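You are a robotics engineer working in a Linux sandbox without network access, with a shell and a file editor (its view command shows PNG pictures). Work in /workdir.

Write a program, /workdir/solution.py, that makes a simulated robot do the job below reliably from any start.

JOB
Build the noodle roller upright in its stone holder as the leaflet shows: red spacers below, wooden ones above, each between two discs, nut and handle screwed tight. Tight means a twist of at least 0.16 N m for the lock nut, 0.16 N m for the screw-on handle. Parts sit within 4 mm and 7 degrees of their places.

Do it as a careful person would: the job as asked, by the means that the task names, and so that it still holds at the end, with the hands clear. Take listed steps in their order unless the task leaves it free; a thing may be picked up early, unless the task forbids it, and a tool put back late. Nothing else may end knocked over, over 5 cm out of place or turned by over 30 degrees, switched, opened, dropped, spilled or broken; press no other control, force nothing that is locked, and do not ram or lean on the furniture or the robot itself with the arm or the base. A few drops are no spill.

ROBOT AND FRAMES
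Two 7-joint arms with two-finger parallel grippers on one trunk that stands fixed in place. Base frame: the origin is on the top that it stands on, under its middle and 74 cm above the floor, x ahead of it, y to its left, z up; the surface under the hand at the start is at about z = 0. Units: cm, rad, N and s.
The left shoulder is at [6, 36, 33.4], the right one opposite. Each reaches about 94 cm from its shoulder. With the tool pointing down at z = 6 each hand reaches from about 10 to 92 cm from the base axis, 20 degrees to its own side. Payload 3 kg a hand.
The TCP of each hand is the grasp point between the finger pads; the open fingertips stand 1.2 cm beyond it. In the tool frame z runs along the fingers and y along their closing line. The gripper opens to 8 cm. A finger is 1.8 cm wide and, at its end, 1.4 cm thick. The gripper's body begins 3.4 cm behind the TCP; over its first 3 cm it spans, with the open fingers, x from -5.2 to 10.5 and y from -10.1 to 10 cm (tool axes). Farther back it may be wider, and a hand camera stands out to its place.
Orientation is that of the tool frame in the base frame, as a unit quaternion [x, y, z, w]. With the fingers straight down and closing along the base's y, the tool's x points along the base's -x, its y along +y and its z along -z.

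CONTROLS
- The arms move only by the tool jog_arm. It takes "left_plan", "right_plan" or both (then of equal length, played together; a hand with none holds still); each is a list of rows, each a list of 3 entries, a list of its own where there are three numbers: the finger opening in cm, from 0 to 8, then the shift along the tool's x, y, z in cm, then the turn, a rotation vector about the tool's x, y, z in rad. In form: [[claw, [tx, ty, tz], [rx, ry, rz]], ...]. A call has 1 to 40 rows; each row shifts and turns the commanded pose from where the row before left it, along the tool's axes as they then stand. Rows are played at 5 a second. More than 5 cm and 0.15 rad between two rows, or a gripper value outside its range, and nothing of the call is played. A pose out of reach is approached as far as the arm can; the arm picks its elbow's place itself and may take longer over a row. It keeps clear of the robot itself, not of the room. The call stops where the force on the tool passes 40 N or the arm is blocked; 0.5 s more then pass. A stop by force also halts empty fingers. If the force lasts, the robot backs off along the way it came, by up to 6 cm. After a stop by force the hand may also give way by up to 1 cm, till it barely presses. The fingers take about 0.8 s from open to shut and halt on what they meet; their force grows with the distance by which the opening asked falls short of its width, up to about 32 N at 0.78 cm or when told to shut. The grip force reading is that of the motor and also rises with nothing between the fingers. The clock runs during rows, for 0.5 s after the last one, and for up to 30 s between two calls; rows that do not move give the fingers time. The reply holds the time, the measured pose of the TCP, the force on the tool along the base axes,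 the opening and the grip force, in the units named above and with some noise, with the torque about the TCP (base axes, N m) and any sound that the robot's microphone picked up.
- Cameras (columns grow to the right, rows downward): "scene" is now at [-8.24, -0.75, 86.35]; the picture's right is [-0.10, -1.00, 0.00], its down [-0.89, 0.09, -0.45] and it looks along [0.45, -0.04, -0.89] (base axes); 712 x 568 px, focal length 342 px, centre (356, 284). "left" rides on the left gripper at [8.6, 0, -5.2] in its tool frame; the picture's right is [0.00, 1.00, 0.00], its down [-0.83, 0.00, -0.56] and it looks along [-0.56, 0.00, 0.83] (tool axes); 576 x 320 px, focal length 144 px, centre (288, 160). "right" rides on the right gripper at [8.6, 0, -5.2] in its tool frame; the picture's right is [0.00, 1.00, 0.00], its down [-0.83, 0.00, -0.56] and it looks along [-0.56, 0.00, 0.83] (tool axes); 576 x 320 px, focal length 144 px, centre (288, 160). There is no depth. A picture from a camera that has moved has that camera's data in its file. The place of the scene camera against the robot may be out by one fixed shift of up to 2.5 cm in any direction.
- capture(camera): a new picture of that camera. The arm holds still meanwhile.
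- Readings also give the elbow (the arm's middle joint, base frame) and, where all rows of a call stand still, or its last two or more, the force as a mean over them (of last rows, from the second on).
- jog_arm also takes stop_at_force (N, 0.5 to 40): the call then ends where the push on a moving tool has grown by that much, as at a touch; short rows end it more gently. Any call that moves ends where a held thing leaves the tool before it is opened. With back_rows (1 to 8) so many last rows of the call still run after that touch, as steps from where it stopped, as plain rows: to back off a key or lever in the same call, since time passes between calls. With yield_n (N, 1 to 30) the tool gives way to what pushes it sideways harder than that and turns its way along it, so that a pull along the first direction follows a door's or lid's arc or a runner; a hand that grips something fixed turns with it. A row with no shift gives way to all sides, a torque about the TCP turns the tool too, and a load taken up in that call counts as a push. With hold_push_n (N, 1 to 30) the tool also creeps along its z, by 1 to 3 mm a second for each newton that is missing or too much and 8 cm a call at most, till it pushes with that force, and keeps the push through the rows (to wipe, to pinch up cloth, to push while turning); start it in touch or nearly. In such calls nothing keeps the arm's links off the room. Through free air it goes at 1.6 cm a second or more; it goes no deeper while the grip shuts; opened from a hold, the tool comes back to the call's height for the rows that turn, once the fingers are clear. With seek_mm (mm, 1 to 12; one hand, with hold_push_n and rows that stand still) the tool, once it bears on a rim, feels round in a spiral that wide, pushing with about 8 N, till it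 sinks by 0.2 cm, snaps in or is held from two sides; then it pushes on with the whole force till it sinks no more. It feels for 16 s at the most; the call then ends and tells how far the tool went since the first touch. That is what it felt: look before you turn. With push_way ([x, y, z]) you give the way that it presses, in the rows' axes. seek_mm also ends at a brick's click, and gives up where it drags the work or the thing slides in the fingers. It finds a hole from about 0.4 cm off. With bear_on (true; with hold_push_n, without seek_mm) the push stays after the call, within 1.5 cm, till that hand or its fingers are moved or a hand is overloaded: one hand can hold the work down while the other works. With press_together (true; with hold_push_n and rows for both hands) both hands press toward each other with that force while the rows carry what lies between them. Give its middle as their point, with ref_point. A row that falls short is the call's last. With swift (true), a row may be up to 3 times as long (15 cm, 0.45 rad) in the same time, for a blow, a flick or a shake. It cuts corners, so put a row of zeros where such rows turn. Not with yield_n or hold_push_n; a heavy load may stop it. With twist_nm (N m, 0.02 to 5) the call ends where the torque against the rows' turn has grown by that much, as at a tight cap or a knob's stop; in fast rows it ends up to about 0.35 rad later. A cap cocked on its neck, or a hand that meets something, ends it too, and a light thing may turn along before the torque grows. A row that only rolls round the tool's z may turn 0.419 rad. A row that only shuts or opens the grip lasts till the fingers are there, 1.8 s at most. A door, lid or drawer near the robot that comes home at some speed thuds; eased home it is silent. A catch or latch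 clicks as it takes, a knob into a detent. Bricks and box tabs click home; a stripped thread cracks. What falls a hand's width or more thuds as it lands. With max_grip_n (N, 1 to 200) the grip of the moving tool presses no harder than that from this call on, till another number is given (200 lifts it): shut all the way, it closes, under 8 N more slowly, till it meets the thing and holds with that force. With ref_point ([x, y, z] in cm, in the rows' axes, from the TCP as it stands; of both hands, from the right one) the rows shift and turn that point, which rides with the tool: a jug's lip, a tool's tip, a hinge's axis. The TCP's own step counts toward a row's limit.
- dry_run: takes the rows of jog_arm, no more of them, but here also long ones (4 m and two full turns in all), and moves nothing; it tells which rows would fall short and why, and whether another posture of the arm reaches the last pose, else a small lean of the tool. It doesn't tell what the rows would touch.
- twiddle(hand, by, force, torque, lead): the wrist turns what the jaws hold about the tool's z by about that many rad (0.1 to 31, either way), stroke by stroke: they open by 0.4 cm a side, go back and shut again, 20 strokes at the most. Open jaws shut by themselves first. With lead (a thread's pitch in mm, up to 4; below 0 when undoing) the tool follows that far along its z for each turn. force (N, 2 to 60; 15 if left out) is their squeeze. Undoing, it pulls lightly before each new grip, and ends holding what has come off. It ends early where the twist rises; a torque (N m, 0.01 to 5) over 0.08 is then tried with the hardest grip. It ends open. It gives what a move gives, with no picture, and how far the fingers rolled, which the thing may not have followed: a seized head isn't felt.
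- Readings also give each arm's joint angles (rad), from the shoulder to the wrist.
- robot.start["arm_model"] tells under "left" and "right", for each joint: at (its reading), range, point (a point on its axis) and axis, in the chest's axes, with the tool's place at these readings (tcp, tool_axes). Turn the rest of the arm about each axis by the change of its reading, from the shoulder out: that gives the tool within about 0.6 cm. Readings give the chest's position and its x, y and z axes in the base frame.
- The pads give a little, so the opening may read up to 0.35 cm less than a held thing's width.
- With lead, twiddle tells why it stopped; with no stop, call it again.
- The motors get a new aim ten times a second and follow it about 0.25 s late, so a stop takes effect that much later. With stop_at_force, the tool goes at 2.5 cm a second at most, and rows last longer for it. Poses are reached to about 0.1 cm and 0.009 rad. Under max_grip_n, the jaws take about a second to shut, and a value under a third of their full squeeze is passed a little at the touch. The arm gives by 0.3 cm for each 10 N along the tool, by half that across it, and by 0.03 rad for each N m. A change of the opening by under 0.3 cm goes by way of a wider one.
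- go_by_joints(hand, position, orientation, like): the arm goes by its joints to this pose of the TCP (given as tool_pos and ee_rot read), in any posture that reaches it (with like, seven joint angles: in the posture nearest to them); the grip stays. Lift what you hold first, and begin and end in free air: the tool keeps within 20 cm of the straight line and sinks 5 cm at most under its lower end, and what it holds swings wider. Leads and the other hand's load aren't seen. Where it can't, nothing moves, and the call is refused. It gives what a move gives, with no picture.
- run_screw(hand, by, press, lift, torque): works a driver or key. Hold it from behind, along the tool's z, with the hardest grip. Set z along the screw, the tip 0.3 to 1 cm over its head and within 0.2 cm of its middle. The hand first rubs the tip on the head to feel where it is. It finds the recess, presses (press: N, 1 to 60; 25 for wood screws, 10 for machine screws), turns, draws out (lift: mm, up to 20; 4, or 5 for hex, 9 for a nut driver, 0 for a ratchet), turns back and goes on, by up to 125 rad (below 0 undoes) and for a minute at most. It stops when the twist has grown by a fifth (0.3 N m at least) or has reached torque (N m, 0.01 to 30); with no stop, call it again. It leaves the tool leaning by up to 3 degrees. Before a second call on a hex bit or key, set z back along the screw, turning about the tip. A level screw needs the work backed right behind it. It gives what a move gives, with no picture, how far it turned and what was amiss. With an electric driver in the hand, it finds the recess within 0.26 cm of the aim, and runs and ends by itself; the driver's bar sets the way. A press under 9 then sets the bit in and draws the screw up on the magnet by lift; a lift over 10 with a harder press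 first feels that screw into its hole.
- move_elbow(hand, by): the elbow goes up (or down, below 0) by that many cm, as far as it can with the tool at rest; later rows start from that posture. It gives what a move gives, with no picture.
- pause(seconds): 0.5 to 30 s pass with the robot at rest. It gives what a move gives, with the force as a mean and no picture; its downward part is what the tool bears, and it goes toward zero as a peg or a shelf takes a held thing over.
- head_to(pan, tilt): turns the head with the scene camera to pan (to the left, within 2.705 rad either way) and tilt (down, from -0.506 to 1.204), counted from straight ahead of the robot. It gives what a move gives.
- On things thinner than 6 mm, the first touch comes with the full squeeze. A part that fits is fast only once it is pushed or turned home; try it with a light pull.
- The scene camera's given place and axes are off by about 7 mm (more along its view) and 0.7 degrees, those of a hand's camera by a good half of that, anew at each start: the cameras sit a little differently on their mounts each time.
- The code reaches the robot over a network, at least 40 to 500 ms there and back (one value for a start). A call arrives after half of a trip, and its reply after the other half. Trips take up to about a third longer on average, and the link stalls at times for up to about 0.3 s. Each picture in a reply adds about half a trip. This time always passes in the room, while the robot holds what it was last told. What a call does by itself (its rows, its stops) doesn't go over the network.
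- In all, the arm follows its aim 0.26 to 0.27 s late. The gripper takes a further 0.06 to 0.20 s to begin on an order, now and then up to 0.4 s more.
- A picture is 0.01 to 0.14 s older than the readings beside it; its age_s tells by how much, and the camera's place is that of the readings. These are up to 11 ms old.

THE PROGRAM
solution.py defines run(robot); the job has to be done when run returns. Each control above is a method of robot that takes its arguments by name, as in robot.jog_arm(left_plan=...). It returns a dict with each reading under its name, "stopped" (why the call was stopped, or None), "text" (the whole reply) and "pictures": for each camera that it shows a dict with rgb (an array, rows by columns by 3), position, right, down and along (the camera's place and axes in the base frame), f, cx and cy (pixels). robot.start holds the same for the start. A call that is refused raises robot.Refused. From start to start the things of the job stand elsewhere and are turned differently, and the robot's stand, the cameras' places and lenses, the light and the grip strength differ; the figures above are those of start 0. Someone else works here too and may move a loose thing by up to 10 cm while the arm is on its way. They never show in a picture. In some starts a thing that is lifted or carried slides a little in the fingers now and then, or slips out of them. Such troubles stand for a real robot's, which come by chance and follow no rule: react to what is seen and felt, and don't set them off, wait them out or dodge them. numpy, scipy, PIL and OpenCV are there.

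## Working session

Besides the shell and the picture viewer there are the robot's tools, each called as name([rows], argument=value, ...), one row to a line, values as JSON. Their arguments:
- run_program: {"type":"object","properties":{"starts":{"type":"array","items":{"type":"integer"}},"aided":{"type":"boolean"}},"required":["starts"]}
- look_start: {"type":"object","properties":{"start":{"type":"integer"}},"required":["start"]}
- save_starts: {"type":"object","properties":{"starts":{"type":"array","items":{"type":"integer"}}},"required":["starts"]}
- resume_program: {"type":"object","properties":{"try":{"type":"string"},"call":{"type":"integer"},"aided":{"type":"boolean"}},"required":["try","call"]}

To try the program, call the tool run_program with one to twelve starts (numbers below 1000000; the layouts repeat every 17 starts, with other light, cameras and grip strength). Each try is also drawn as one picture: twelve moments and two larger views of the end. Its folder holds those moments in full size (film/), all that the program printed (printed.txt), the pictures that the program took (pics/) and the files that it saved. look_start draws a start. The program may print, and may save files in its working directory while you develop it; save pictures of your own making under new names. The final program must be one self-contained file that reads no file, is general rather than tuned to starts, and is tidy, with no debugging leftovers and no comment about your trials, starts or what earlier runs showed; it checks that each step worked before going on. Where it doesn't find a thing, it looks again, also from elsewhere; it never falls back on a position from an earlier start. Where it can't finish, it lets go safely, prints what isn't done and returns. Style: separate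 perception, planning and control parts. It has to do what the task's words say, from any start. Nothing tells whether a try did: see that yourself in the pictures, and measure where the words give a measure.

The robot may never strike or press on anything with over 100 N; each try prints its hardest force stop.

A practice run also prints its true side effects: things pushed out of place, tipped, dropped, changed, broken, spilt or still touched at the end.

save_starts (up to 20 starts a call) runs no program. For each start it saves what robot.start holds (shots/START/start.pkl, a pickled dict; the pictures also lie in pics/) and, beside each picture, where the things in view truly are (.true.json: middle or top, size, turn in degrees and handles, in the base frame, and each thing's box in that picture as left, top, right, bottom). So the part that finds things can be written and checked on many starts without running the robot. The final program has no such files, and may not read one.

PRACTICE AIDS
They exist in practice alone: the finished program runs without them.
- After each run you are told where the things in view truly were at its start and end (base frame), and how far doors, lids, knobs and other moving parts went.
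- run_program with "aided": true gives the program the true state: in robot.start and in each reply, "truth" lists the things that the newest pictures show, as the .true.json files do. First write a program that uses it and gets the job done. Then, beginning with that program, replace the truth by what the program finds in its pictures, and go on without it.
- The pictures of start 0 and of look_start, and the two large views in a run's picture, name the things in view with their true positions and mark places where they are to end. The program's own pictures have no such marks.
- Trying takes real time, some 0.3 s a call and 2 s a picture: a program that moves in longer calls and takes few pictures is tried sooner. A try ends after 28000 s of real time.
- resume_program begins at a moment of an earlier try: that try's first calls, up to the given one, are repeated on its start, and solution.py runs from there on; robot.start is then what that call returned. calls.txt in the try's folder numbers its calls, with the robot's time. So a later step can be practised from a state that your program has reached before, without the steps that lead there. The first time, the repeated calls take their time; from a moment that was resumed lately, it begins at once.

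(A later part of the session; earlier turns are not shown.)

View /workdir/tmp/m0.png

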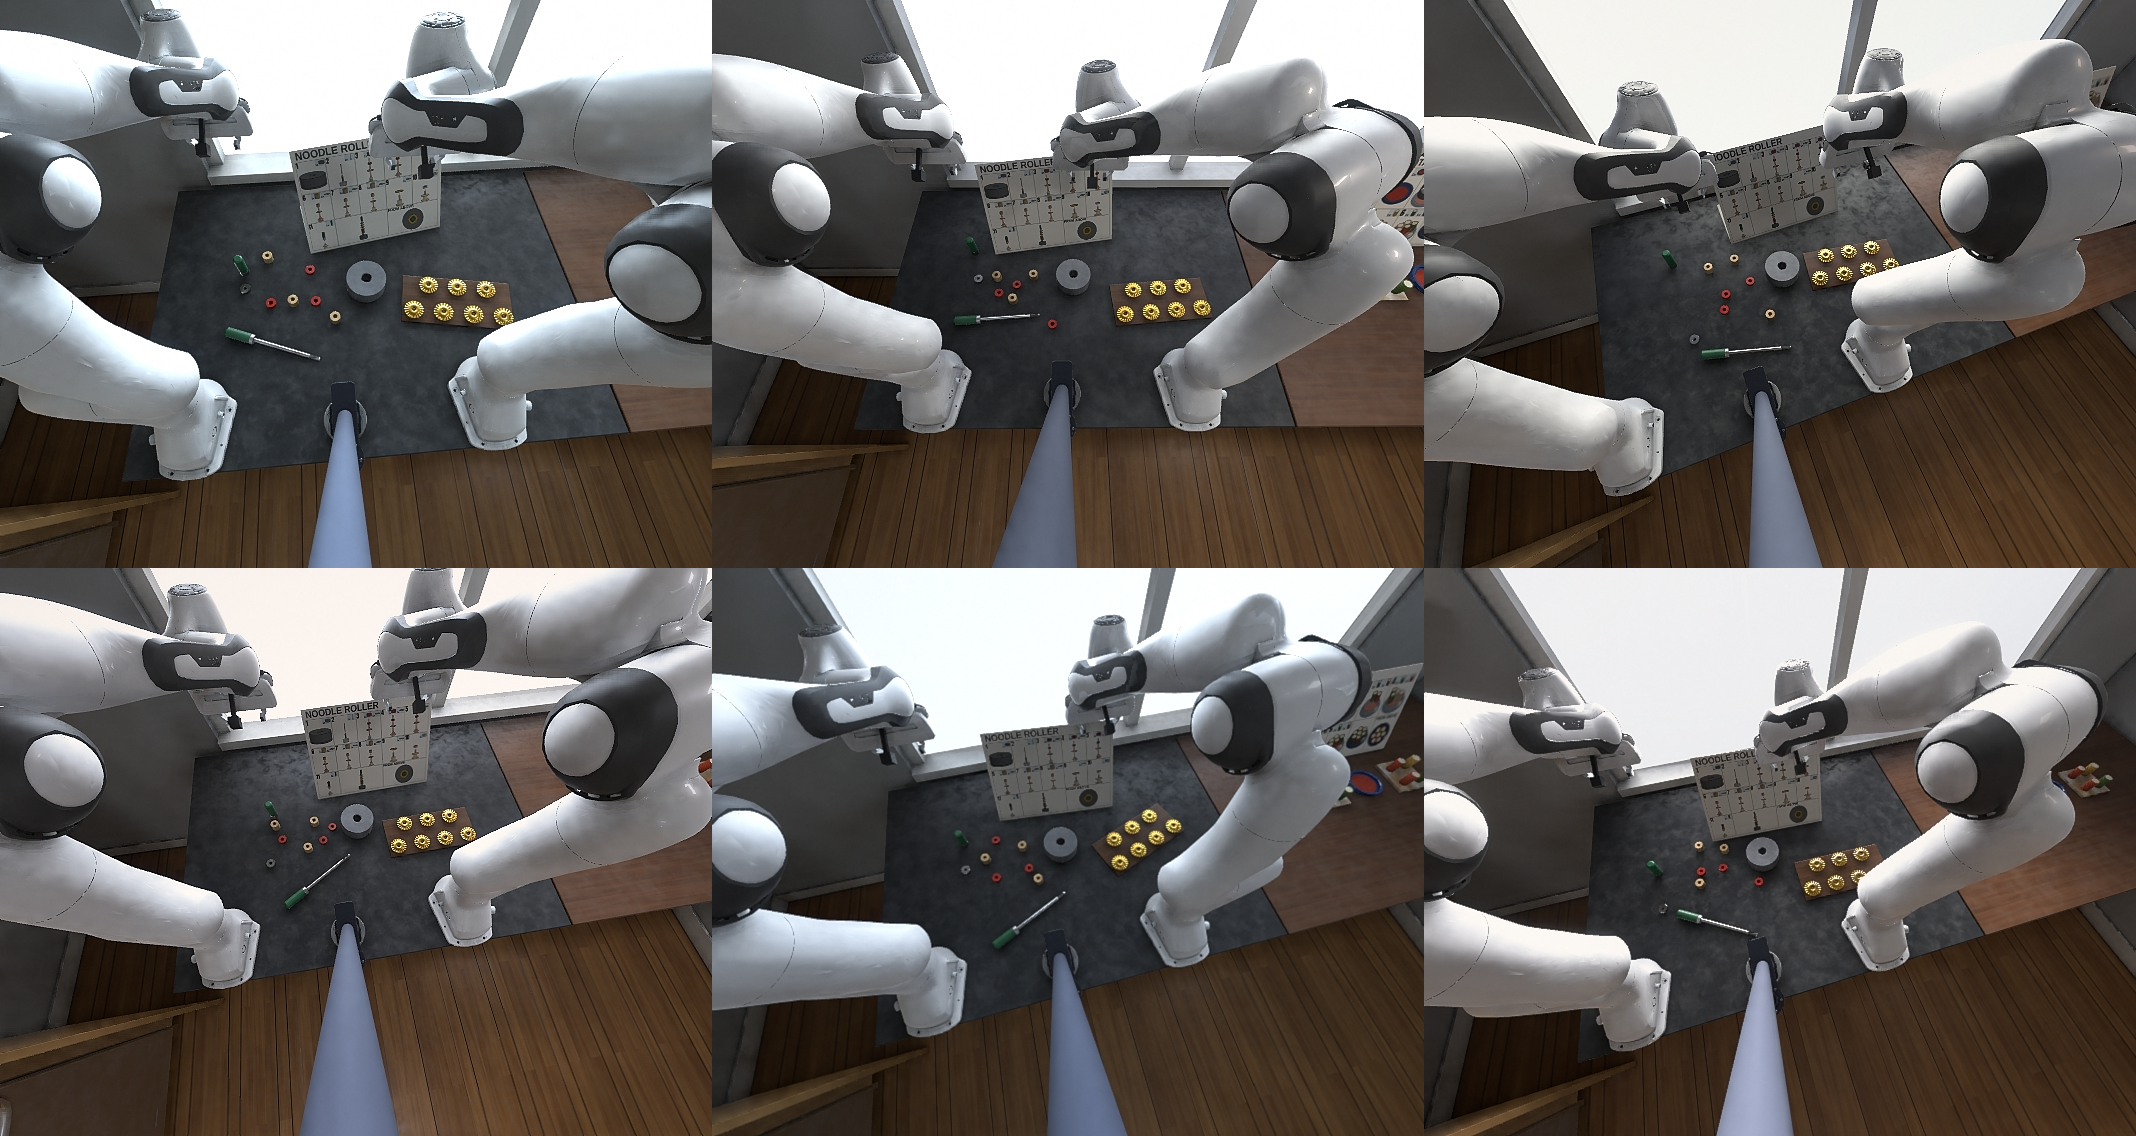

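View /workdir/tmp/m6.png

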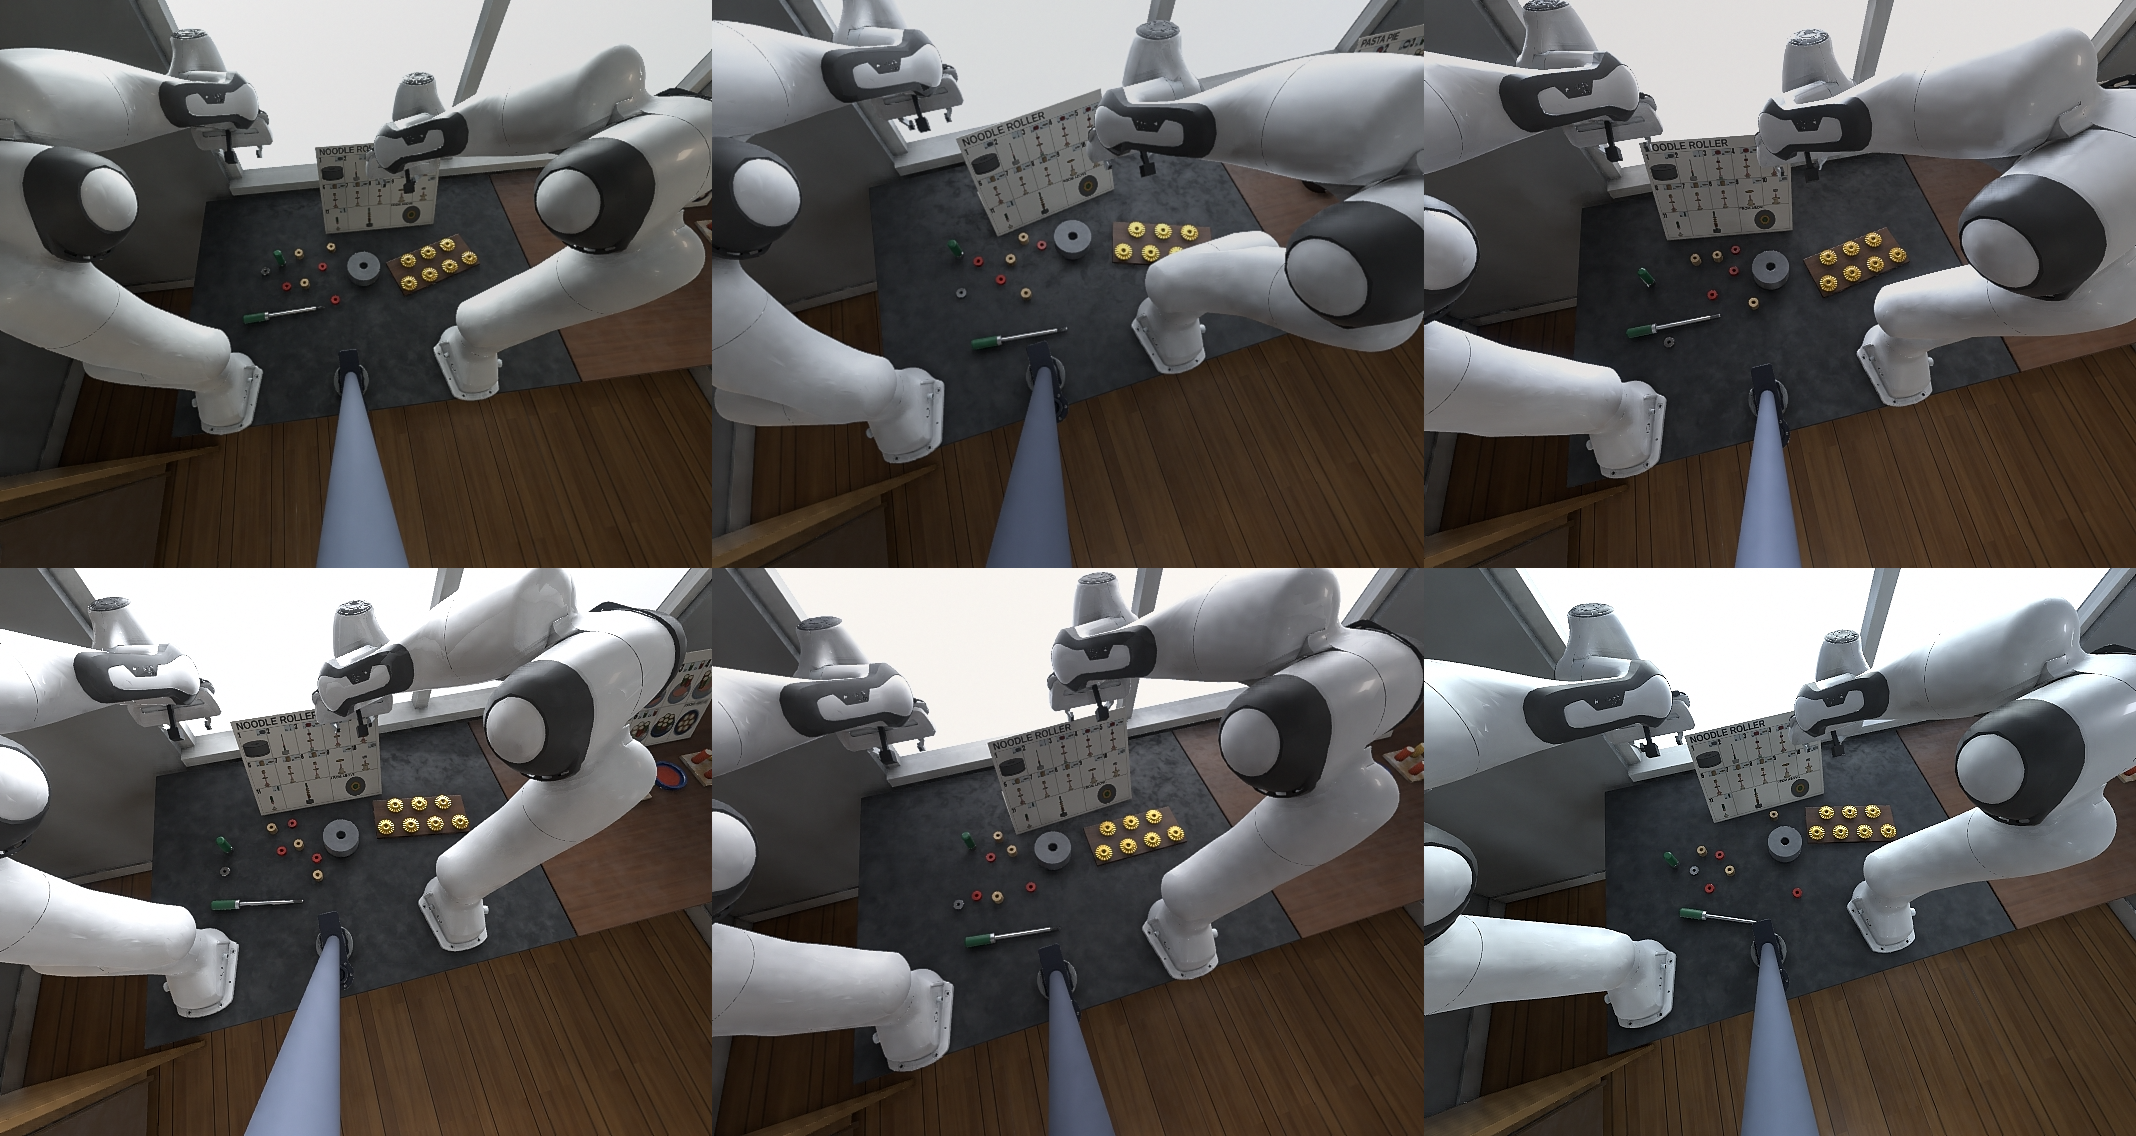

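View /workdir/tmp/m12.png

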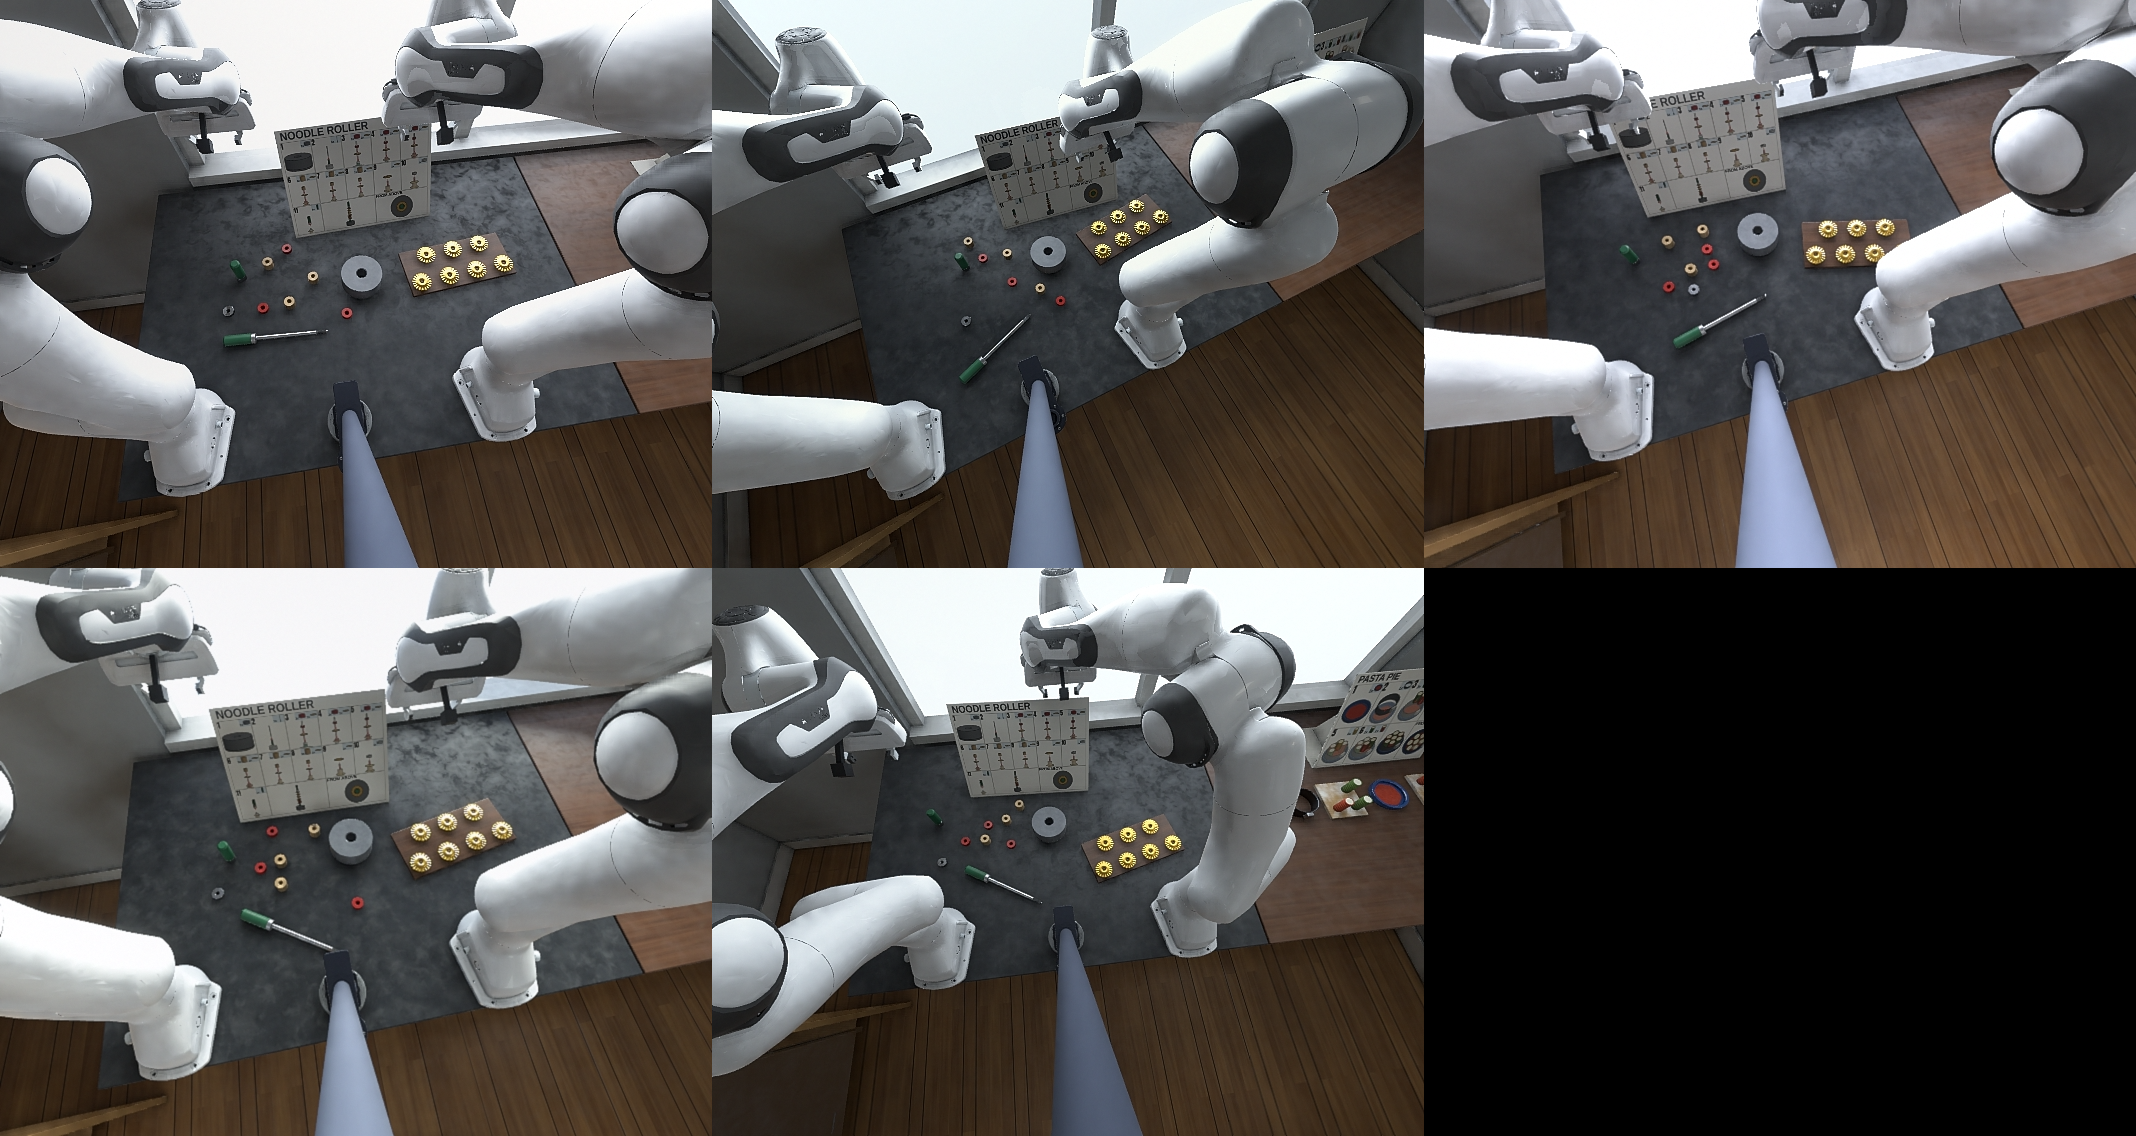

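```bash
cd /workdir; cat > solution.py <<'E'
import numpy as np, pickle, cv2
from scipy.spatial.transform import Rotation as Rot

class Arm:
    def __init__(s, robot, side, st):
        s.r=robot; s.side=side; s.st=st; s.claw=8.0
    @property
    def p(s): return np.array(s.st['last'][s.side+'_tool_pos'],float)
    @property
    def R(s): return Rot.from_quat(s.st['last'][s.side+'_ee_rot']).as_matrix()
    def rows(s,p,R,claw=None,step=4.5,ang=0.14):
        claw=s.claw if claw is None else claw
        p0,R0=s.p,s.R
        rv=Rot.from_matrix(R0.T@R).as_rotvec()
        n=int(max(1,np.ceil(np.linalg.norm(p-p0)/step),np.ceil(np.linalg.norm(rv)/ang)))
        out=[]
        for i in range(n):
            Ri=R0@Rot.from_rotvec(rv*i/n).as_matrix()
            out.append([claw,list(map(float,Ri.T@(p-p0)/n)),list(map(float,rv/n))])
        return out
    def go(s,p,R,claw=None,**kw):
        rows=s.rows(np.array(p,float),R,claw)
        r=s.r.jog_arm(**{s.side+'_plan':rows},**kw)
        s.st['last']=r
        print(s.side,'go',np.round(p,2),'->',s.p,r['stopped'],r['t'],r[s.side+'_joint angles'],list(r['pictures']))
        return r
def down(yaw=0,pitch=0):
    return Rot.from_euler('z',yaw,degrees=True).as_matrix()@Rot.from_euler('y',pitch,degrees=True).as_matrix()@np.diag([-1.,1,-1])
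def cam_at(R,c):
    return np.array(c)-R@np.array([8.6,0,-5.2])
def run(robot):
    st={'last':robot.start}
    L=Arm(robot,'left',st); Rr=Arm(robot,'right',st)
    def cap(c):
        r=robot.capture(camera=c); print(r['text']); print(r.keys())
    print(dir(robot))
    print(robot.start.get('truth'))
    Rr.go([45,-19,34],down())
    R=down(0,-30)
    r=Rr.go(cam_at(R,[36,-8,26]),R); print(r['text']); cap('right')
    Rr.go(cam_at(R,[39,2,22]),R); cap('right')
    Rr.go(cam_at(R,[39,-14,22]),R); cap('right')
    R=down(0,-15)
    Rr.go(cam_at(R,[38,-12,16]),R); cap('right')
    Rr.go(cam_at(R,[40,4,15]),R); cap('right')
    R=down(0,0)
    Rr.go([36,-8,20],R); cap('right')
    Rr.go([36,-8,9],R); cap('right')
    Rr.go([36,-8,12],R)
    Rr.go([30,-30,12],R); cap('right')
    Rr.go([27,-29,5],R); cap('right')
    Rr.go([30,-35,25],R)
    L.go([45,27,30],R)
    L.go([38,22,20],R); cap('left')
    L.go([38,26.3,13],R); cap('left')
    L.go([30,15,13],R); cap('left')
    L.go([30,15,7],R); cap('left')
    L.go([24,15,8],down(60)); cap('left')
    L.go([24,15,25],down(0))
    cap('scene')
E
```

```text
(no output)
```

run_program(starts=[0], aided=true)

```text
start 0: the program ran to its end; ended at 40 s after 34 calls; force stops 0; side effects: none; picture: runs/002_start0/film.png
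truly, at the start (base frame, cm): roller spindle middle [20.4, 18.0, 1.0], turned 147.0 degrees; fluted disc middle [27.0, -20.9, 2.2], turned -100.0 degrees; short spacer middle [32.3, 6.1, 0.6], turned 79.0 degrees; fluted disc middle [25.7, -29.0, 2.2], turned -100.0 degrees; short spacer middle [32.7, 18.7, 0.6], turned -86.0 degrees; fluted disc middle [24.3, -37.1, 2.2], turned -100.0 degrees; short spacer middle [42.6, 7.5, 0.6], turned -32.0 degrees; fluted disc middle [22.9, -45.2, 2.2], turned -100.0 degrees; long spacer middle [32.7, 12.5, 1.3], turned 170.0 degrees; fluted disc middle [34.2, -26.3, 2.2], turned -100.0 degrees; long spacer middle [26.7, 0.9, 1.3], turned -89.0 degrees; fluted disc middle [32.8, -34.4, 2.2], turned -100.0 degrees; long spacer middle [47.7, 20.0, 1.3], turned -71.0 degrees; fluted disc middle [31.5, -42.5, 2.2], turned -100.0 degrees; lock nut middle [38.0, 26.3, 0.6], turned -79.0 degrees; screw-on handle middle [43.8, 26.9, 4.0], turned -82.0 degrees
truly, at the end (base frame, cm): roller spindle middle [20.4, 18.0, 1.0], turned 147.0 degrees; fluted disc middle [27.0, -20.9, 2.2], turned -100.0 degrees; short spacer middle [32.3, 6.1, 0.6], turned 79.0 degrees; fluted disc middle [25.7, -29.0, 2.2], turned -100.0 degrees; short spacer middle [32.7, 18.7, 0.6], turned -86.0 degrees; fluted disc middle [24.3, -37.1, 2.2], turned -100.0 degrees; short spacer middle [42.6, 7.5, 0.6], turned -32.0 degrees; fluted disc middle [22.9, -45.2, 2.2], turned -100.0 degrees; long spacer middle [32.7, 12.5, 1.3], turned 170.0 degrees; fluted disc middle [34.2, -26.3, 2.2], turned -100.0 degrees; long spacer middle [26.7, 0.9, 1.3], turned -89.0 degrees; fluted disc middle [32.8, -34.4, 2.2], turned -100.0 degrees; long spacer middle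 [47.7, 20.0, 1.3], turned -71.0 degrees; fluted disc middle [31.5, -42.5, 2.2], turned -100.0 degrees; lock nut middle [38.0, 26.3, 0.6], turned -79.0 degrees; screw-on handle middle [43.8, 26.9, 4.0], turned -82.0 degrees
['stopped', 'text', 'taken', 'truth', 'pictures'])
right go [ 47.65 -12.    13.2 ] -> [ 47.72 -11.99  13.17] None 8.7 [-0.168, 0.182, 0.621, 2.545, -0.798, 0.304, 1.19] []
taken
dict_keys(['stopped', 'text', 'taken', 'truth', 'pictures'])
right go [49.65  4.   12.2 ] -> [49.52  4.09 12.29] None 10.8 [0.131, 0.494, 0.625, 2.131, -0.908, 0.579, 1.44] []
taken
dict_keys(['stopped', 'text', 'taken', 'truth', 'pictures'])
right go [36 -8 20] -> [35.87 -8.25 19.93] None 13.3 [-0.077, -0.295, 0.867, 2.676, 0.367, 0.682, 0.476] []
taken
dict_keys(['stopped', 'text', 'taken', 'truth', 'pictures'])
right go [36 -8  9] -> [36.   -8.03  8.93] None 15.3 [-0.113, 0.208, 0.778, 2.669, -0.436, 0.361, 1.068] []
taken
dict_keys(['stopped', 'text', 'taken', 'truth', 'pictures'])
right go [36 -8 12] -> [36.12 -7.99 11.97] None 17.1 [-0.237, 0.073, 0.958, 2.691, -0.141, 0.408, 0.852] []
right go [ 30 -30  12] -> [ 30.63 -27.6   11.99] None 19.9 [-0.654, -1.278, 1.522, 3.033, 1.492, 1.286, -0.539] []
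taken
dict_keys(['stopped', 'text', 'taken', 'truth', 'pictures'])
right go [ 27 -29   5] -> [ 30.62 -27.59  11.99] None 21.5 [-0.654, -1.278, 1.522, 3.033, 1.492, 1.286, -0.539] []
taken
dict_keys(['stopped', 'text', 'taken', 'truth', 'pictures'])
right go [ 30 -35  25] -> [ 30.62 -27.63  12.12] None 23.1 [-0.656, -1.325, 1.531, 3.032, 1.506, 1.333, -0.541] []
left go [45 27 30] -> [44.91 27.04 30.02] None 25.0 [0.12, -0.419, 0.103, 2.59, 0.051, 0.965, 0.187] []
left go [38 22 20] -> [38.14 21.9  19.96] None 26.6 [0.216, -0.382, 0.222, 2.85, 0.131, 0.67, 0.319] []
taken
dict_keys(['stopped', 'text', 'taken', 'truth', 'pictures'])
left go [38.  26.3 13. ] -> [37.77 26.3  12.93] None 28.4 [0.15, -0.19, 0.169, 2.937, 0.093, 0.398, 0.23] []
taken
dict_keys(['stopped', 'text', 'taken', 'truth', 'pictures'])
left go [30 15 13] -> [29.94 15.18 13.1 ] None 30.6 [0.386, -0.253, 0.403, 2.978, 0.244, 0.41, 0.553] []
taken
dict_keys(['stopped', 'text', 'taken', 'truth', 'pictures'])
left go [30 15  7] -> [30.03 14.81  7.16] None 32.6 [0.258, 0.044, 0.421, 2.957, -0.159, 0.143, 0.836] []
taken
dict_keys(['stopped', 'text', 'taken', 'truth', 'pictures'])
left go [24 15  8] -> [24.11 14.92  7.78] None 36.0 [-0.232, -0.154, 1.361, 3.032, 0.853, 0.204, 1.332] []
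taken
dict_keys(['stopped', 'text', 'taken', 'truth', 'pictures'])
left go [24 15 25] -> [24.07 15.25 24.99] None 39.1 [0.213, -1.005, 0.721, 2.96, 0.656, 1.147, 0.344] []
taken
dict_keys(['stopped', 'text', 'taken', 'truth', 'pictures'])
```

```bash
cd /workdir; ls runs/* runs/002_start0/*; cat runs/002_start0/printed.txt | cut -c1-1500 | head -60; cat runs/002_start0/calls.txt | cut -c1-200 | head
```

```text
runs/002_start0/calls.txt
runs/002_start0/film.png
runs/002_start0/printed.txt
runs/002_start0/solution.py

runs/002_start0:
calls.txt
film
film.png
pics
printed.txt
solution.py

runs/002_start0/film:
00_0s.png
01_7s.png
02_7s.png
03_13s.png
04_20s.png
05_25s.png
06_25s.png
07_31s.png
08_36s.png
09_39s.png
10_39s.png
11_40s.png

runs/002_start0/pics:
000_left.json
000_left.png
000_right.json
000_right.png
000_scene.json
000_scene.png
003_right.json
003_right.png
005_right.json
005_right.png
008_right.json
008_right.png
010_right.json
010_right.png
012_right.json
012_right.png
015_right.json
015_right.png
017_right.json
017_right.png
021_right.json
021_right.png
023_right.json
023_right.png
028_left.json
028_left.png
030_left.json
030_left.png
033_left.json
033_left.png
035_left.json
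035_left.png
038_left.json
038_left.png
040_scene.json
040_scene.png
['Refused', '__class__', '__delattr__', '__dict__', '__dir__', '__doc__', '__eq__', '__firstlineno__', '__format__', '__ge__', '__getattr__', '__getattribute__', '__getstate__', '__gt__', '__hash__', '__init__', '__init_subclass__', '__le__', '__lt__', '__module__', '__ne__', '__new__', '__reduce__', '__reduce_ex__', '__repr__', '__setattr__', '__sizeof__', '__static_attributes__', '__str__', '__subclasshook__', '__weakref__', '_answer', '_n', 'start']
[{'name': 'roller spindle', 'centre': [20.4, 18.0, 1.0], 'size': [2.6, 2.6, 26.4], 'yaw': 147.0, 'tilt': 93, 'foot_top_z': [-1.1, 3.2]}, {'name': 'fluted disc', 'centre': [27.0, -20.9, 2.2], 'size': [5.2, 5.2, 0.6], 'yaw': -100.0, 'tilt': 0, 'foot_top_z': [1.9, 2.5]}, {'name': 'short spacer', 'centre': [32.3, 6.1, 0.6], 'size': [2.8, 2.8, 1.3], 'yaw': 79.0, 'tilt': 0, 'foot_top_z': [0.0, 1.3]}, {'name': 'fluted disc', 'centre': [25.7, -29.0, 2.2], 'size': [5.2, 5.2, 0.6], 'yaw': -100.0, 'tilt': 0, 'foot_top_z': [1.9, 2.5]}, {'name': 'short spacer', 'centre': [32.7, 18.7, 0.6], 'size': [2.8, 2.8, 1.3], 'yaw': -86.0, 'tilt': 0, 'foot_top_z': [0.0, 1.3]}, {'name': 'fluted disc', 'centre': [24.3, -37.1, 2.2], 'size': [5.2, 5.2, 0.6], 'yaw': -100.0, 'tilt': 0, 'foot_top_z': [1.9, 2.5]}, {'name': 'short spacer', 'centre': [42.6, 7.5, 0.6], 'size': [2.8, 2.8, 1.3], 'yaw': -32.0, 'tilt': 0, 'foot_top_z': [0.0, 1.3]}, {'name': 'fluted disc', 'centre': [22.9, -45.2, 2.2], 'size': [5.2, 5.2, 0.6], 'yaw': -100.0, 'tilt': 0, 'foot_top_z': [1.9, 2.5]}, {'name': 'long spacer', 'centre': [32.7, 12.5, 1.3], 'size': [2.8, 2.8, 2.5], 'yaw': 170.0, 'tilt': 0, 'foot_top_z': [0.0, 2.5]}, {'name': 'fluted disc', 'centre': [34.2, -26.3, 2.2], 'size': [5.2, 5.2, 0.6], 'yaw': -100.0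, 'tilt': 0, 'foot_top_z': [1.9, 2.5]}, {'name': 'long spacer', 'centre': [26.7, 0.9, 1.3], 'size': [2.8, 2.8, 2.5], 'yaw': -89.0, 'tilt': 0, 'foot_top_z': [0.0, 2.5]}, {'name': 'fluted disc', 'centre': [32.8, -34.4, 2.2], 
right go [ 45 -19  34] -> [ 44.79 -18.96  34.12] None 0.9 [0.253, -0.389, 0.15, 2.45, 0.063, 1.073, 0.361] []
right go [46.05 -8.   25.8 ] -> [46.3  -8.11 25.66] None 2.6 [-0.016, -0.223, 0.635, 2.621, -0.562, 0.33, 1.147] []
t: 2.6
left_tool_pos: [64.01, 26.83, 29.05]
left_ee_rot: [0.0, 1.0, 0.0, 0.0]
left_wrist_force: [0.3, 0.2, 0.0]
left_wrist_torque: [0.0, 0.0, 0.02]
left_grip_width: 8.01
left_grasp_force: 0.0
left_joint angles: [0.084, 0.157, 0.077, 1.979, -0.014, 1.007, 0.168]
left_elbow: [18.89, 34.39, 63.19]
right_tool_pos: [46.3, -8.11, 25.66]
right_ee_rot: [0.004, 0.967, -0.003, 0.256]
right_wrist_force: [0.4, 0.3, 0.0]
right_wrist_torque: [0.0, -0.01, 0.04]
right_grip_width: 8.0
right_grasp_force: 0.1
right_joint angles: [-0.016, -0.223, 0.635, 2.621, -0.562, 0.33, 1.147]
right_elbow: [5.29, -30.88, 65.89]
right joints allow a turn about the tool's z of: [2.094, -4.887]
chest position: [-0.0, -0.01, 33.4]
chest axes: [[1.0, 0.0, 0.0], [0.0, 1.0, 0.0], [0.0, 0.0, 1.0]]
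head pan, tilt: [-0.098, 1.101]
taken
dict_keys(['stopped', 'text', 'taken', 'truth', 'pictures'])
right go [49.05  2.   21.8 ] -> [48.96  2.09 21.83] None 4.6 [-0.035, 0.199, 0.792, 2.286, -1.068, 0.546, 1.606] []
taken
dict_keys(['stopped', 'text', 'taken', 'truth', 'pictures'])
right go [ 49.05 -14.    21.8 ] -> [ 49.05 -14.14  21.68] None 6.8 [-0.215, -0.12, 0.616, 2.651, -0.913, 0.161, 1.281] []
taken
dict_keys(['stopped', 'text', 'taken', 'truth', 'pictures'])
right go [ 47.65 -12.    13.2 ] -> [ 47.72 -11.99  13.17] None 8.7 [-0.168, 0.182, 0.621, 2.545, -0.798, 0.304, 1.19] []
taken
dict_keys(['stopped', 'text', 'taken', 'truth', 'pictures'])
right go [49.65  4.   12.2 ] -> [49.52  4.09 12.29] None 10.8 [0.131, 0.494, 0.625, 2.131, -0.908, 0.579, 1.44] []
taken
dict_keys(['stopped', 'text', 'taken', 'truth', 'pictures'])
right go [36 -8 20] -> [35.87 -8.25 19.93] None 13.3 [-0.077, -0.295, 0.867, 2.676, 0.367, 0.682, 0.476] []
taken
dict_keys(['stopped', 'text', 'taken', 'truth', 'pictures'])
right go [36 -8  9] -> [36.   -8.03  8.93] None 15.3 [-0.113, 0.208, 0.778, 2.669, -0.436, 0.361, 1.068] []
taken
dict_keys(['stopped', 'text', 'taken', 'truth', 'pictures'])
right go [36 -8 12] -> [36.12 -7.99 11.97] None 17.1 [-0.237, 0.073, 0.958, 2.691, -0.141, 0.408, 0.852] []
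right go [ 30 -30  12] -> [ 30.63 -27.6   11.99] None 19.9 [-0.654, -1.278, 1.522, 3.033, 1.492, 1.286, -0.539] []
taken
dict_keys(['stopped', 'text', 'taken', 'truth', 'pictures'])
right go [ 27 -29   5] -> [ 30.62 -27.59  11.99] None 21.5 [-0.654, -1.278, 1.522, 3.033, 1.492, 1.286, -0.539] []
taken
dict_keys(['stopped', 'text', 'taken', 'truth', 'pictures'])
right go [ 30 -35  25] -> [ 30.62 -27.63  12.12] None 23.1 [-0.656, -1.325, 1.531, 3.032, 1.506, 1.333, -0.541] []
left go [45 27 30] -> [44.91 27.04 30.02] None 25.0 [0.12, -0.419, 0.103, 2.59, 0.051, 0.965, 0.187] []
left go [38 22 20] -> [38.14 21.9  19.96] None 26.6 [0.216, -0.382, 0.222, 2.85, 0.131, 0.67, 0.319] []
taken
dict_keys(['stopped', 'text', 'taken', 'truth', 'pictures'])
left go [38.  26.3 13. ] -> [37.77 26.3  12.93] None 28.4 [0.15, -0.19, 0.169, 2.937, 0.093, 0.398, 0.23] []
taken
dict_keys(['stopped', 'text', 'taken', 'truth', 'pictures'])
1 0.9 s jog_arm
2 2.6 s jog_arm
3 3.0 s capture
4 4.6 s jog_arm
5 5.0 s capture
6 6.8 s jog_arm
7 7.2 s capture
8 8.7 s jog_arm
9 9.0 s capture
10 10.8 s jog_arm
```

View /workdir/runs/002_start0/film.png

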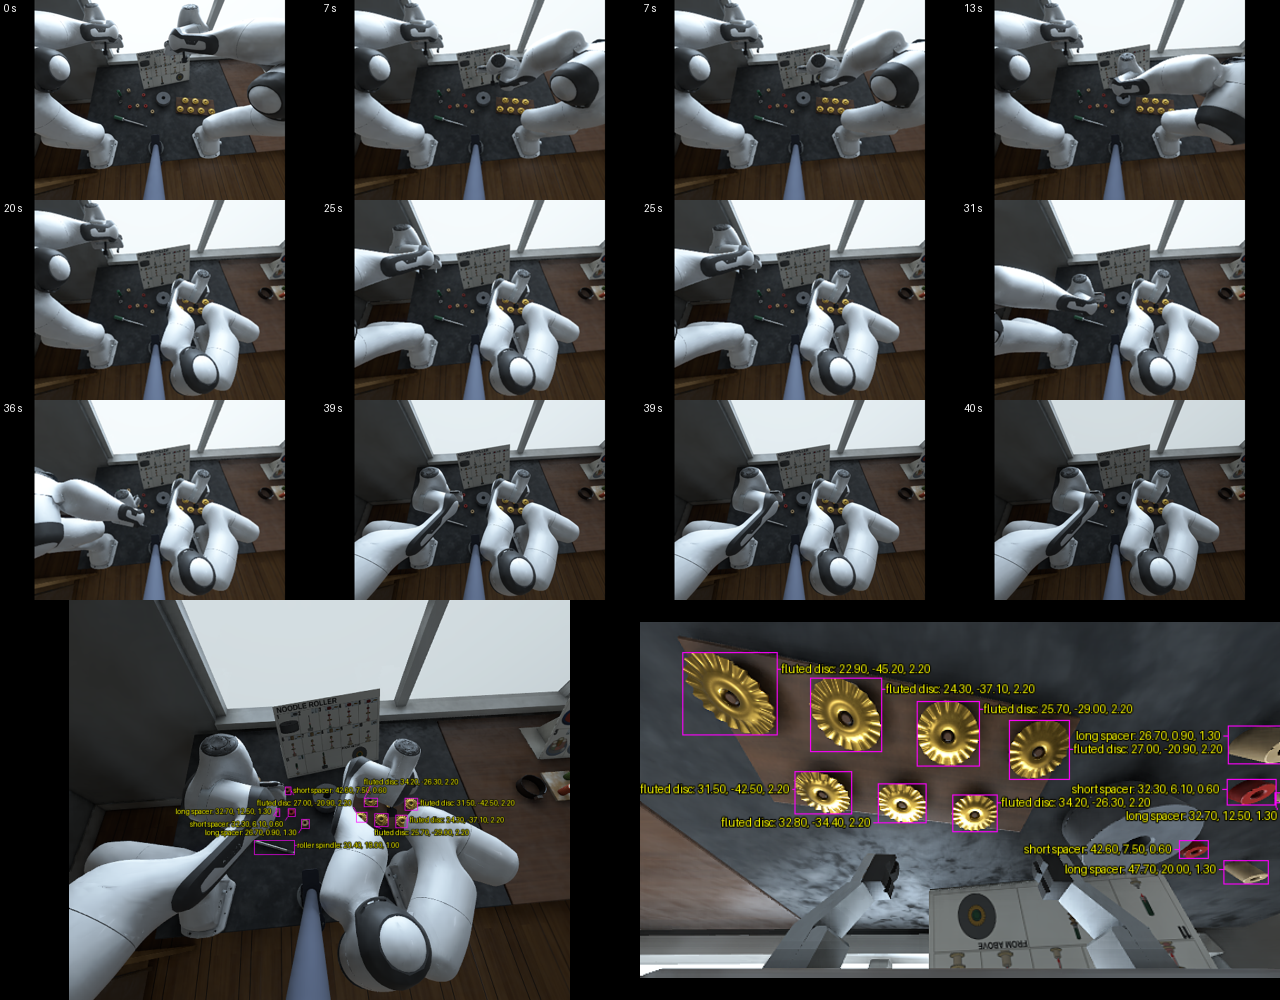

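```bash
cd /workdir; cat > tmp/show.py <<'E'
import sys, cv2, numpy as np, glob
# usage: show.py out scale rot files...
out=sys.argv[1]; sc=float(sys.argv[2]); rot=int(sys.argv[3]); cols=int(sys.argv[4])
ims=[]
for f in sys.argv[5:]:
    im=cv2.imread(f)
    if rot: im=im[::-1,::-1]
    im=cv2.resize(im,None,fx=sc,fy=sc,interpolation=cv2.INTER_CUBIC)
    cv2.putText(im,f.split('/')[-1][:-4],(5,18),0,0.6,(0,255,255),2)
    ims.append(im)
h=max(i.shape[0] for i in ims); w=max(i.shape[1] for i in ims)
ims=[np.pad(i,((0,h-i.shape[0]),(0,w-i.shape[1]),(0,0))) for i in ims]
while len(ims)%cols: ims.append(np.zeros_like(ims[0]))
cv2.imwrite(out,np.vstack([np.hstack(ims[k:k+cols]) for k in range(0,len(ims),cols)]))
E
cat > tmp/leaf.py <<'E'
import cv2,numpy as np
P='runs/002_start0/pics/'
for n in ['003','005','008','010','012']:
    im=cv2.imread(P+n+'_right.png')[::-1,::-1]
    im=im[:, 100:476].astype(np.float32)
    im=np.clip(im*2.0,0,255).astype(np.uint8)
    cv2.imwrite(f'tmp/leaf{n}.png',cv2.resize(im,None,fx=3.5,fy=3.5,interpolation=cv2.INTER_LANCZOS4))
E
python3 tmp/leaf.py; P=runs/002_start0/pics; python3 tmp/show.py tmp/a.png 1.5 1 2 $P/003_right.png $P/005_right.png $P/008_right.png $P/010_right.png $P/012_right.png $P/015_right.png
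```

```text
(no output)
```

View /workdir/tmp/a.png

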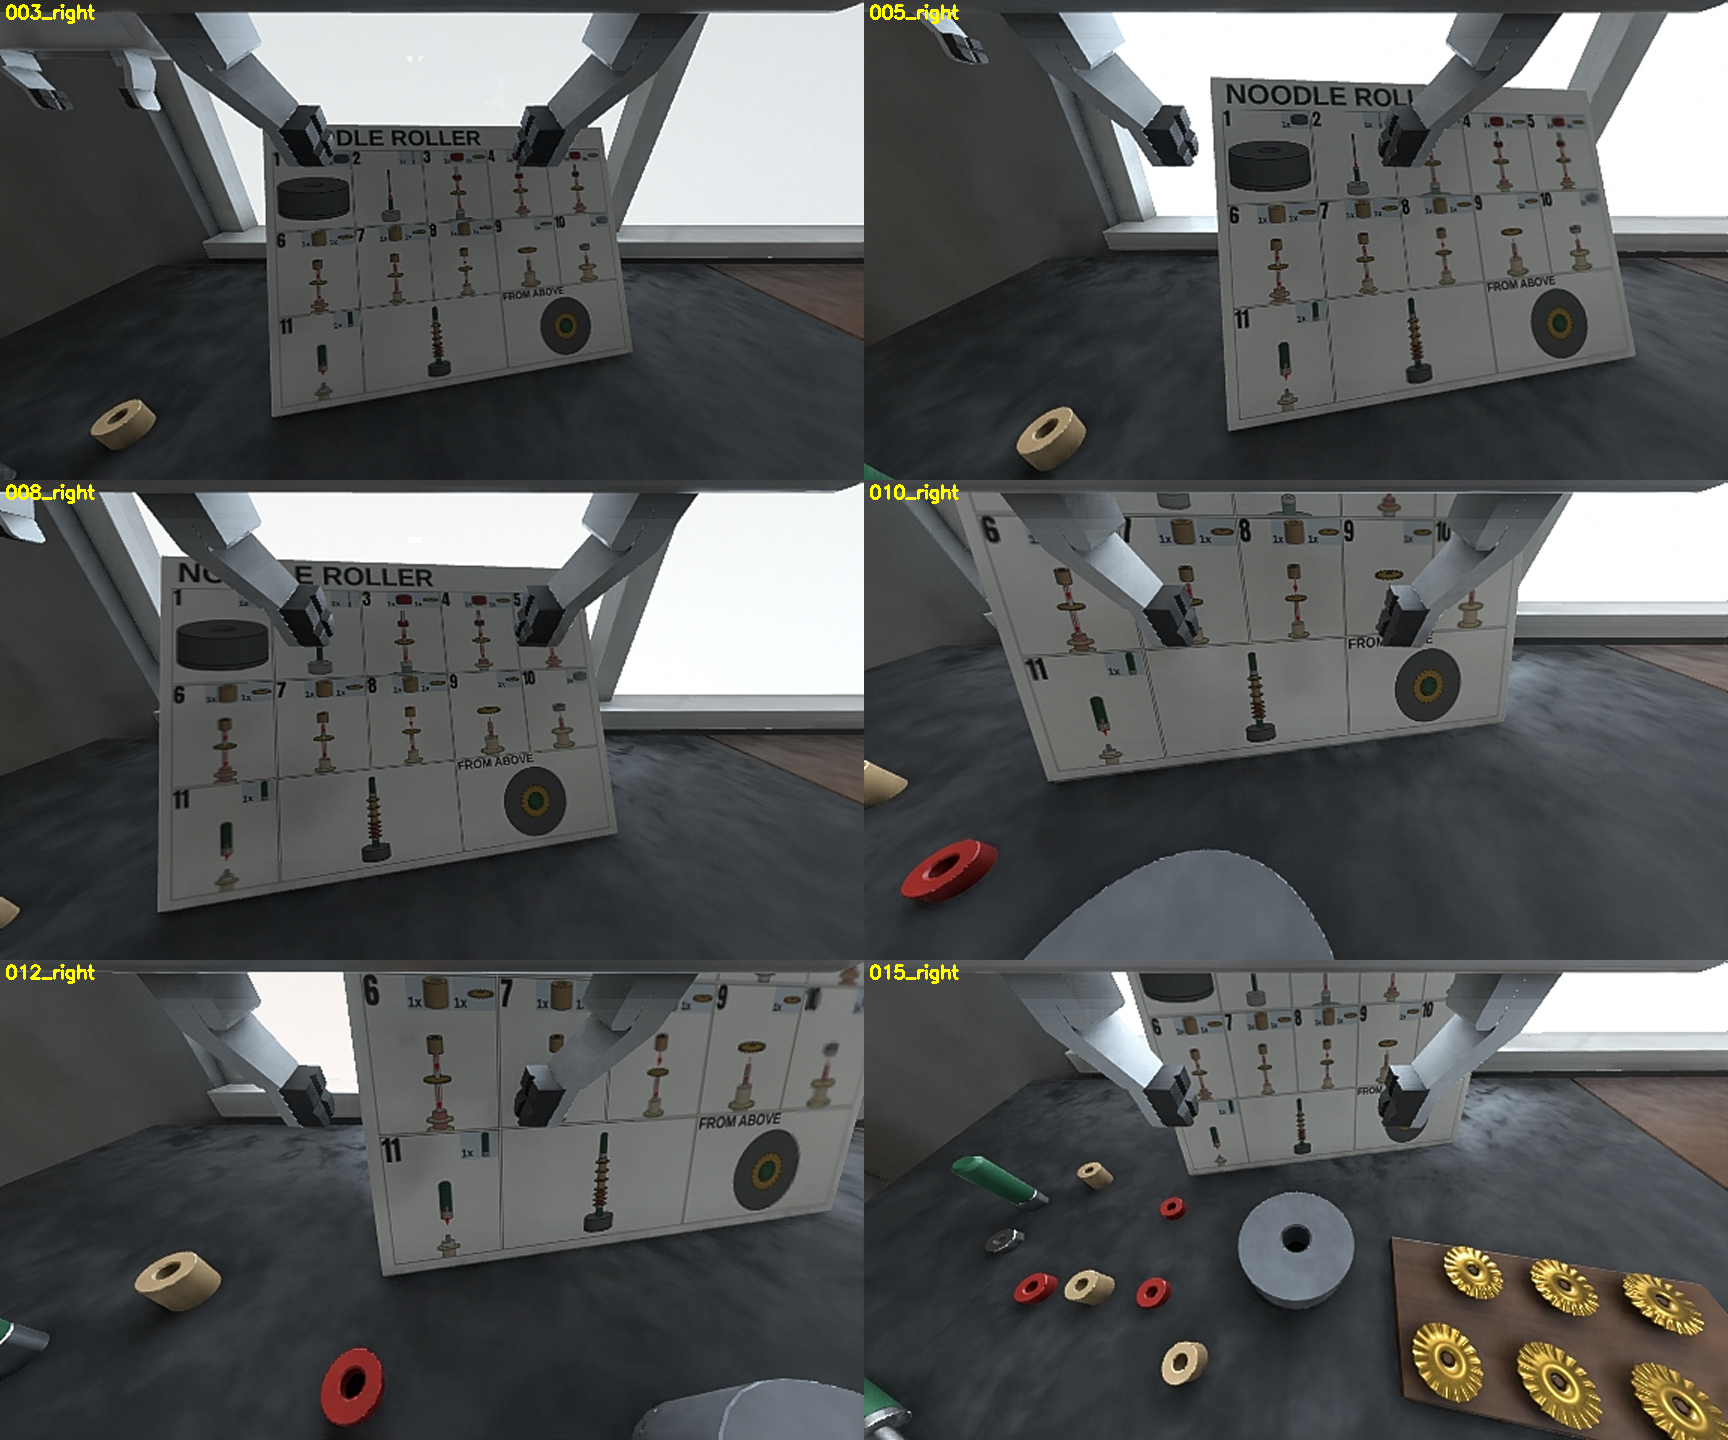

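```bash
cd /workdir; P=runs/002_start0/pics; python3 tmp/show.py tmp/a.png 1.6 1 2 $P/017_right.png $P/021_right.png $P/028_left.png $P/030_left.png $P/033_left.png $P/035_left.png $P/038_left.png
```

```text
(no output)
```

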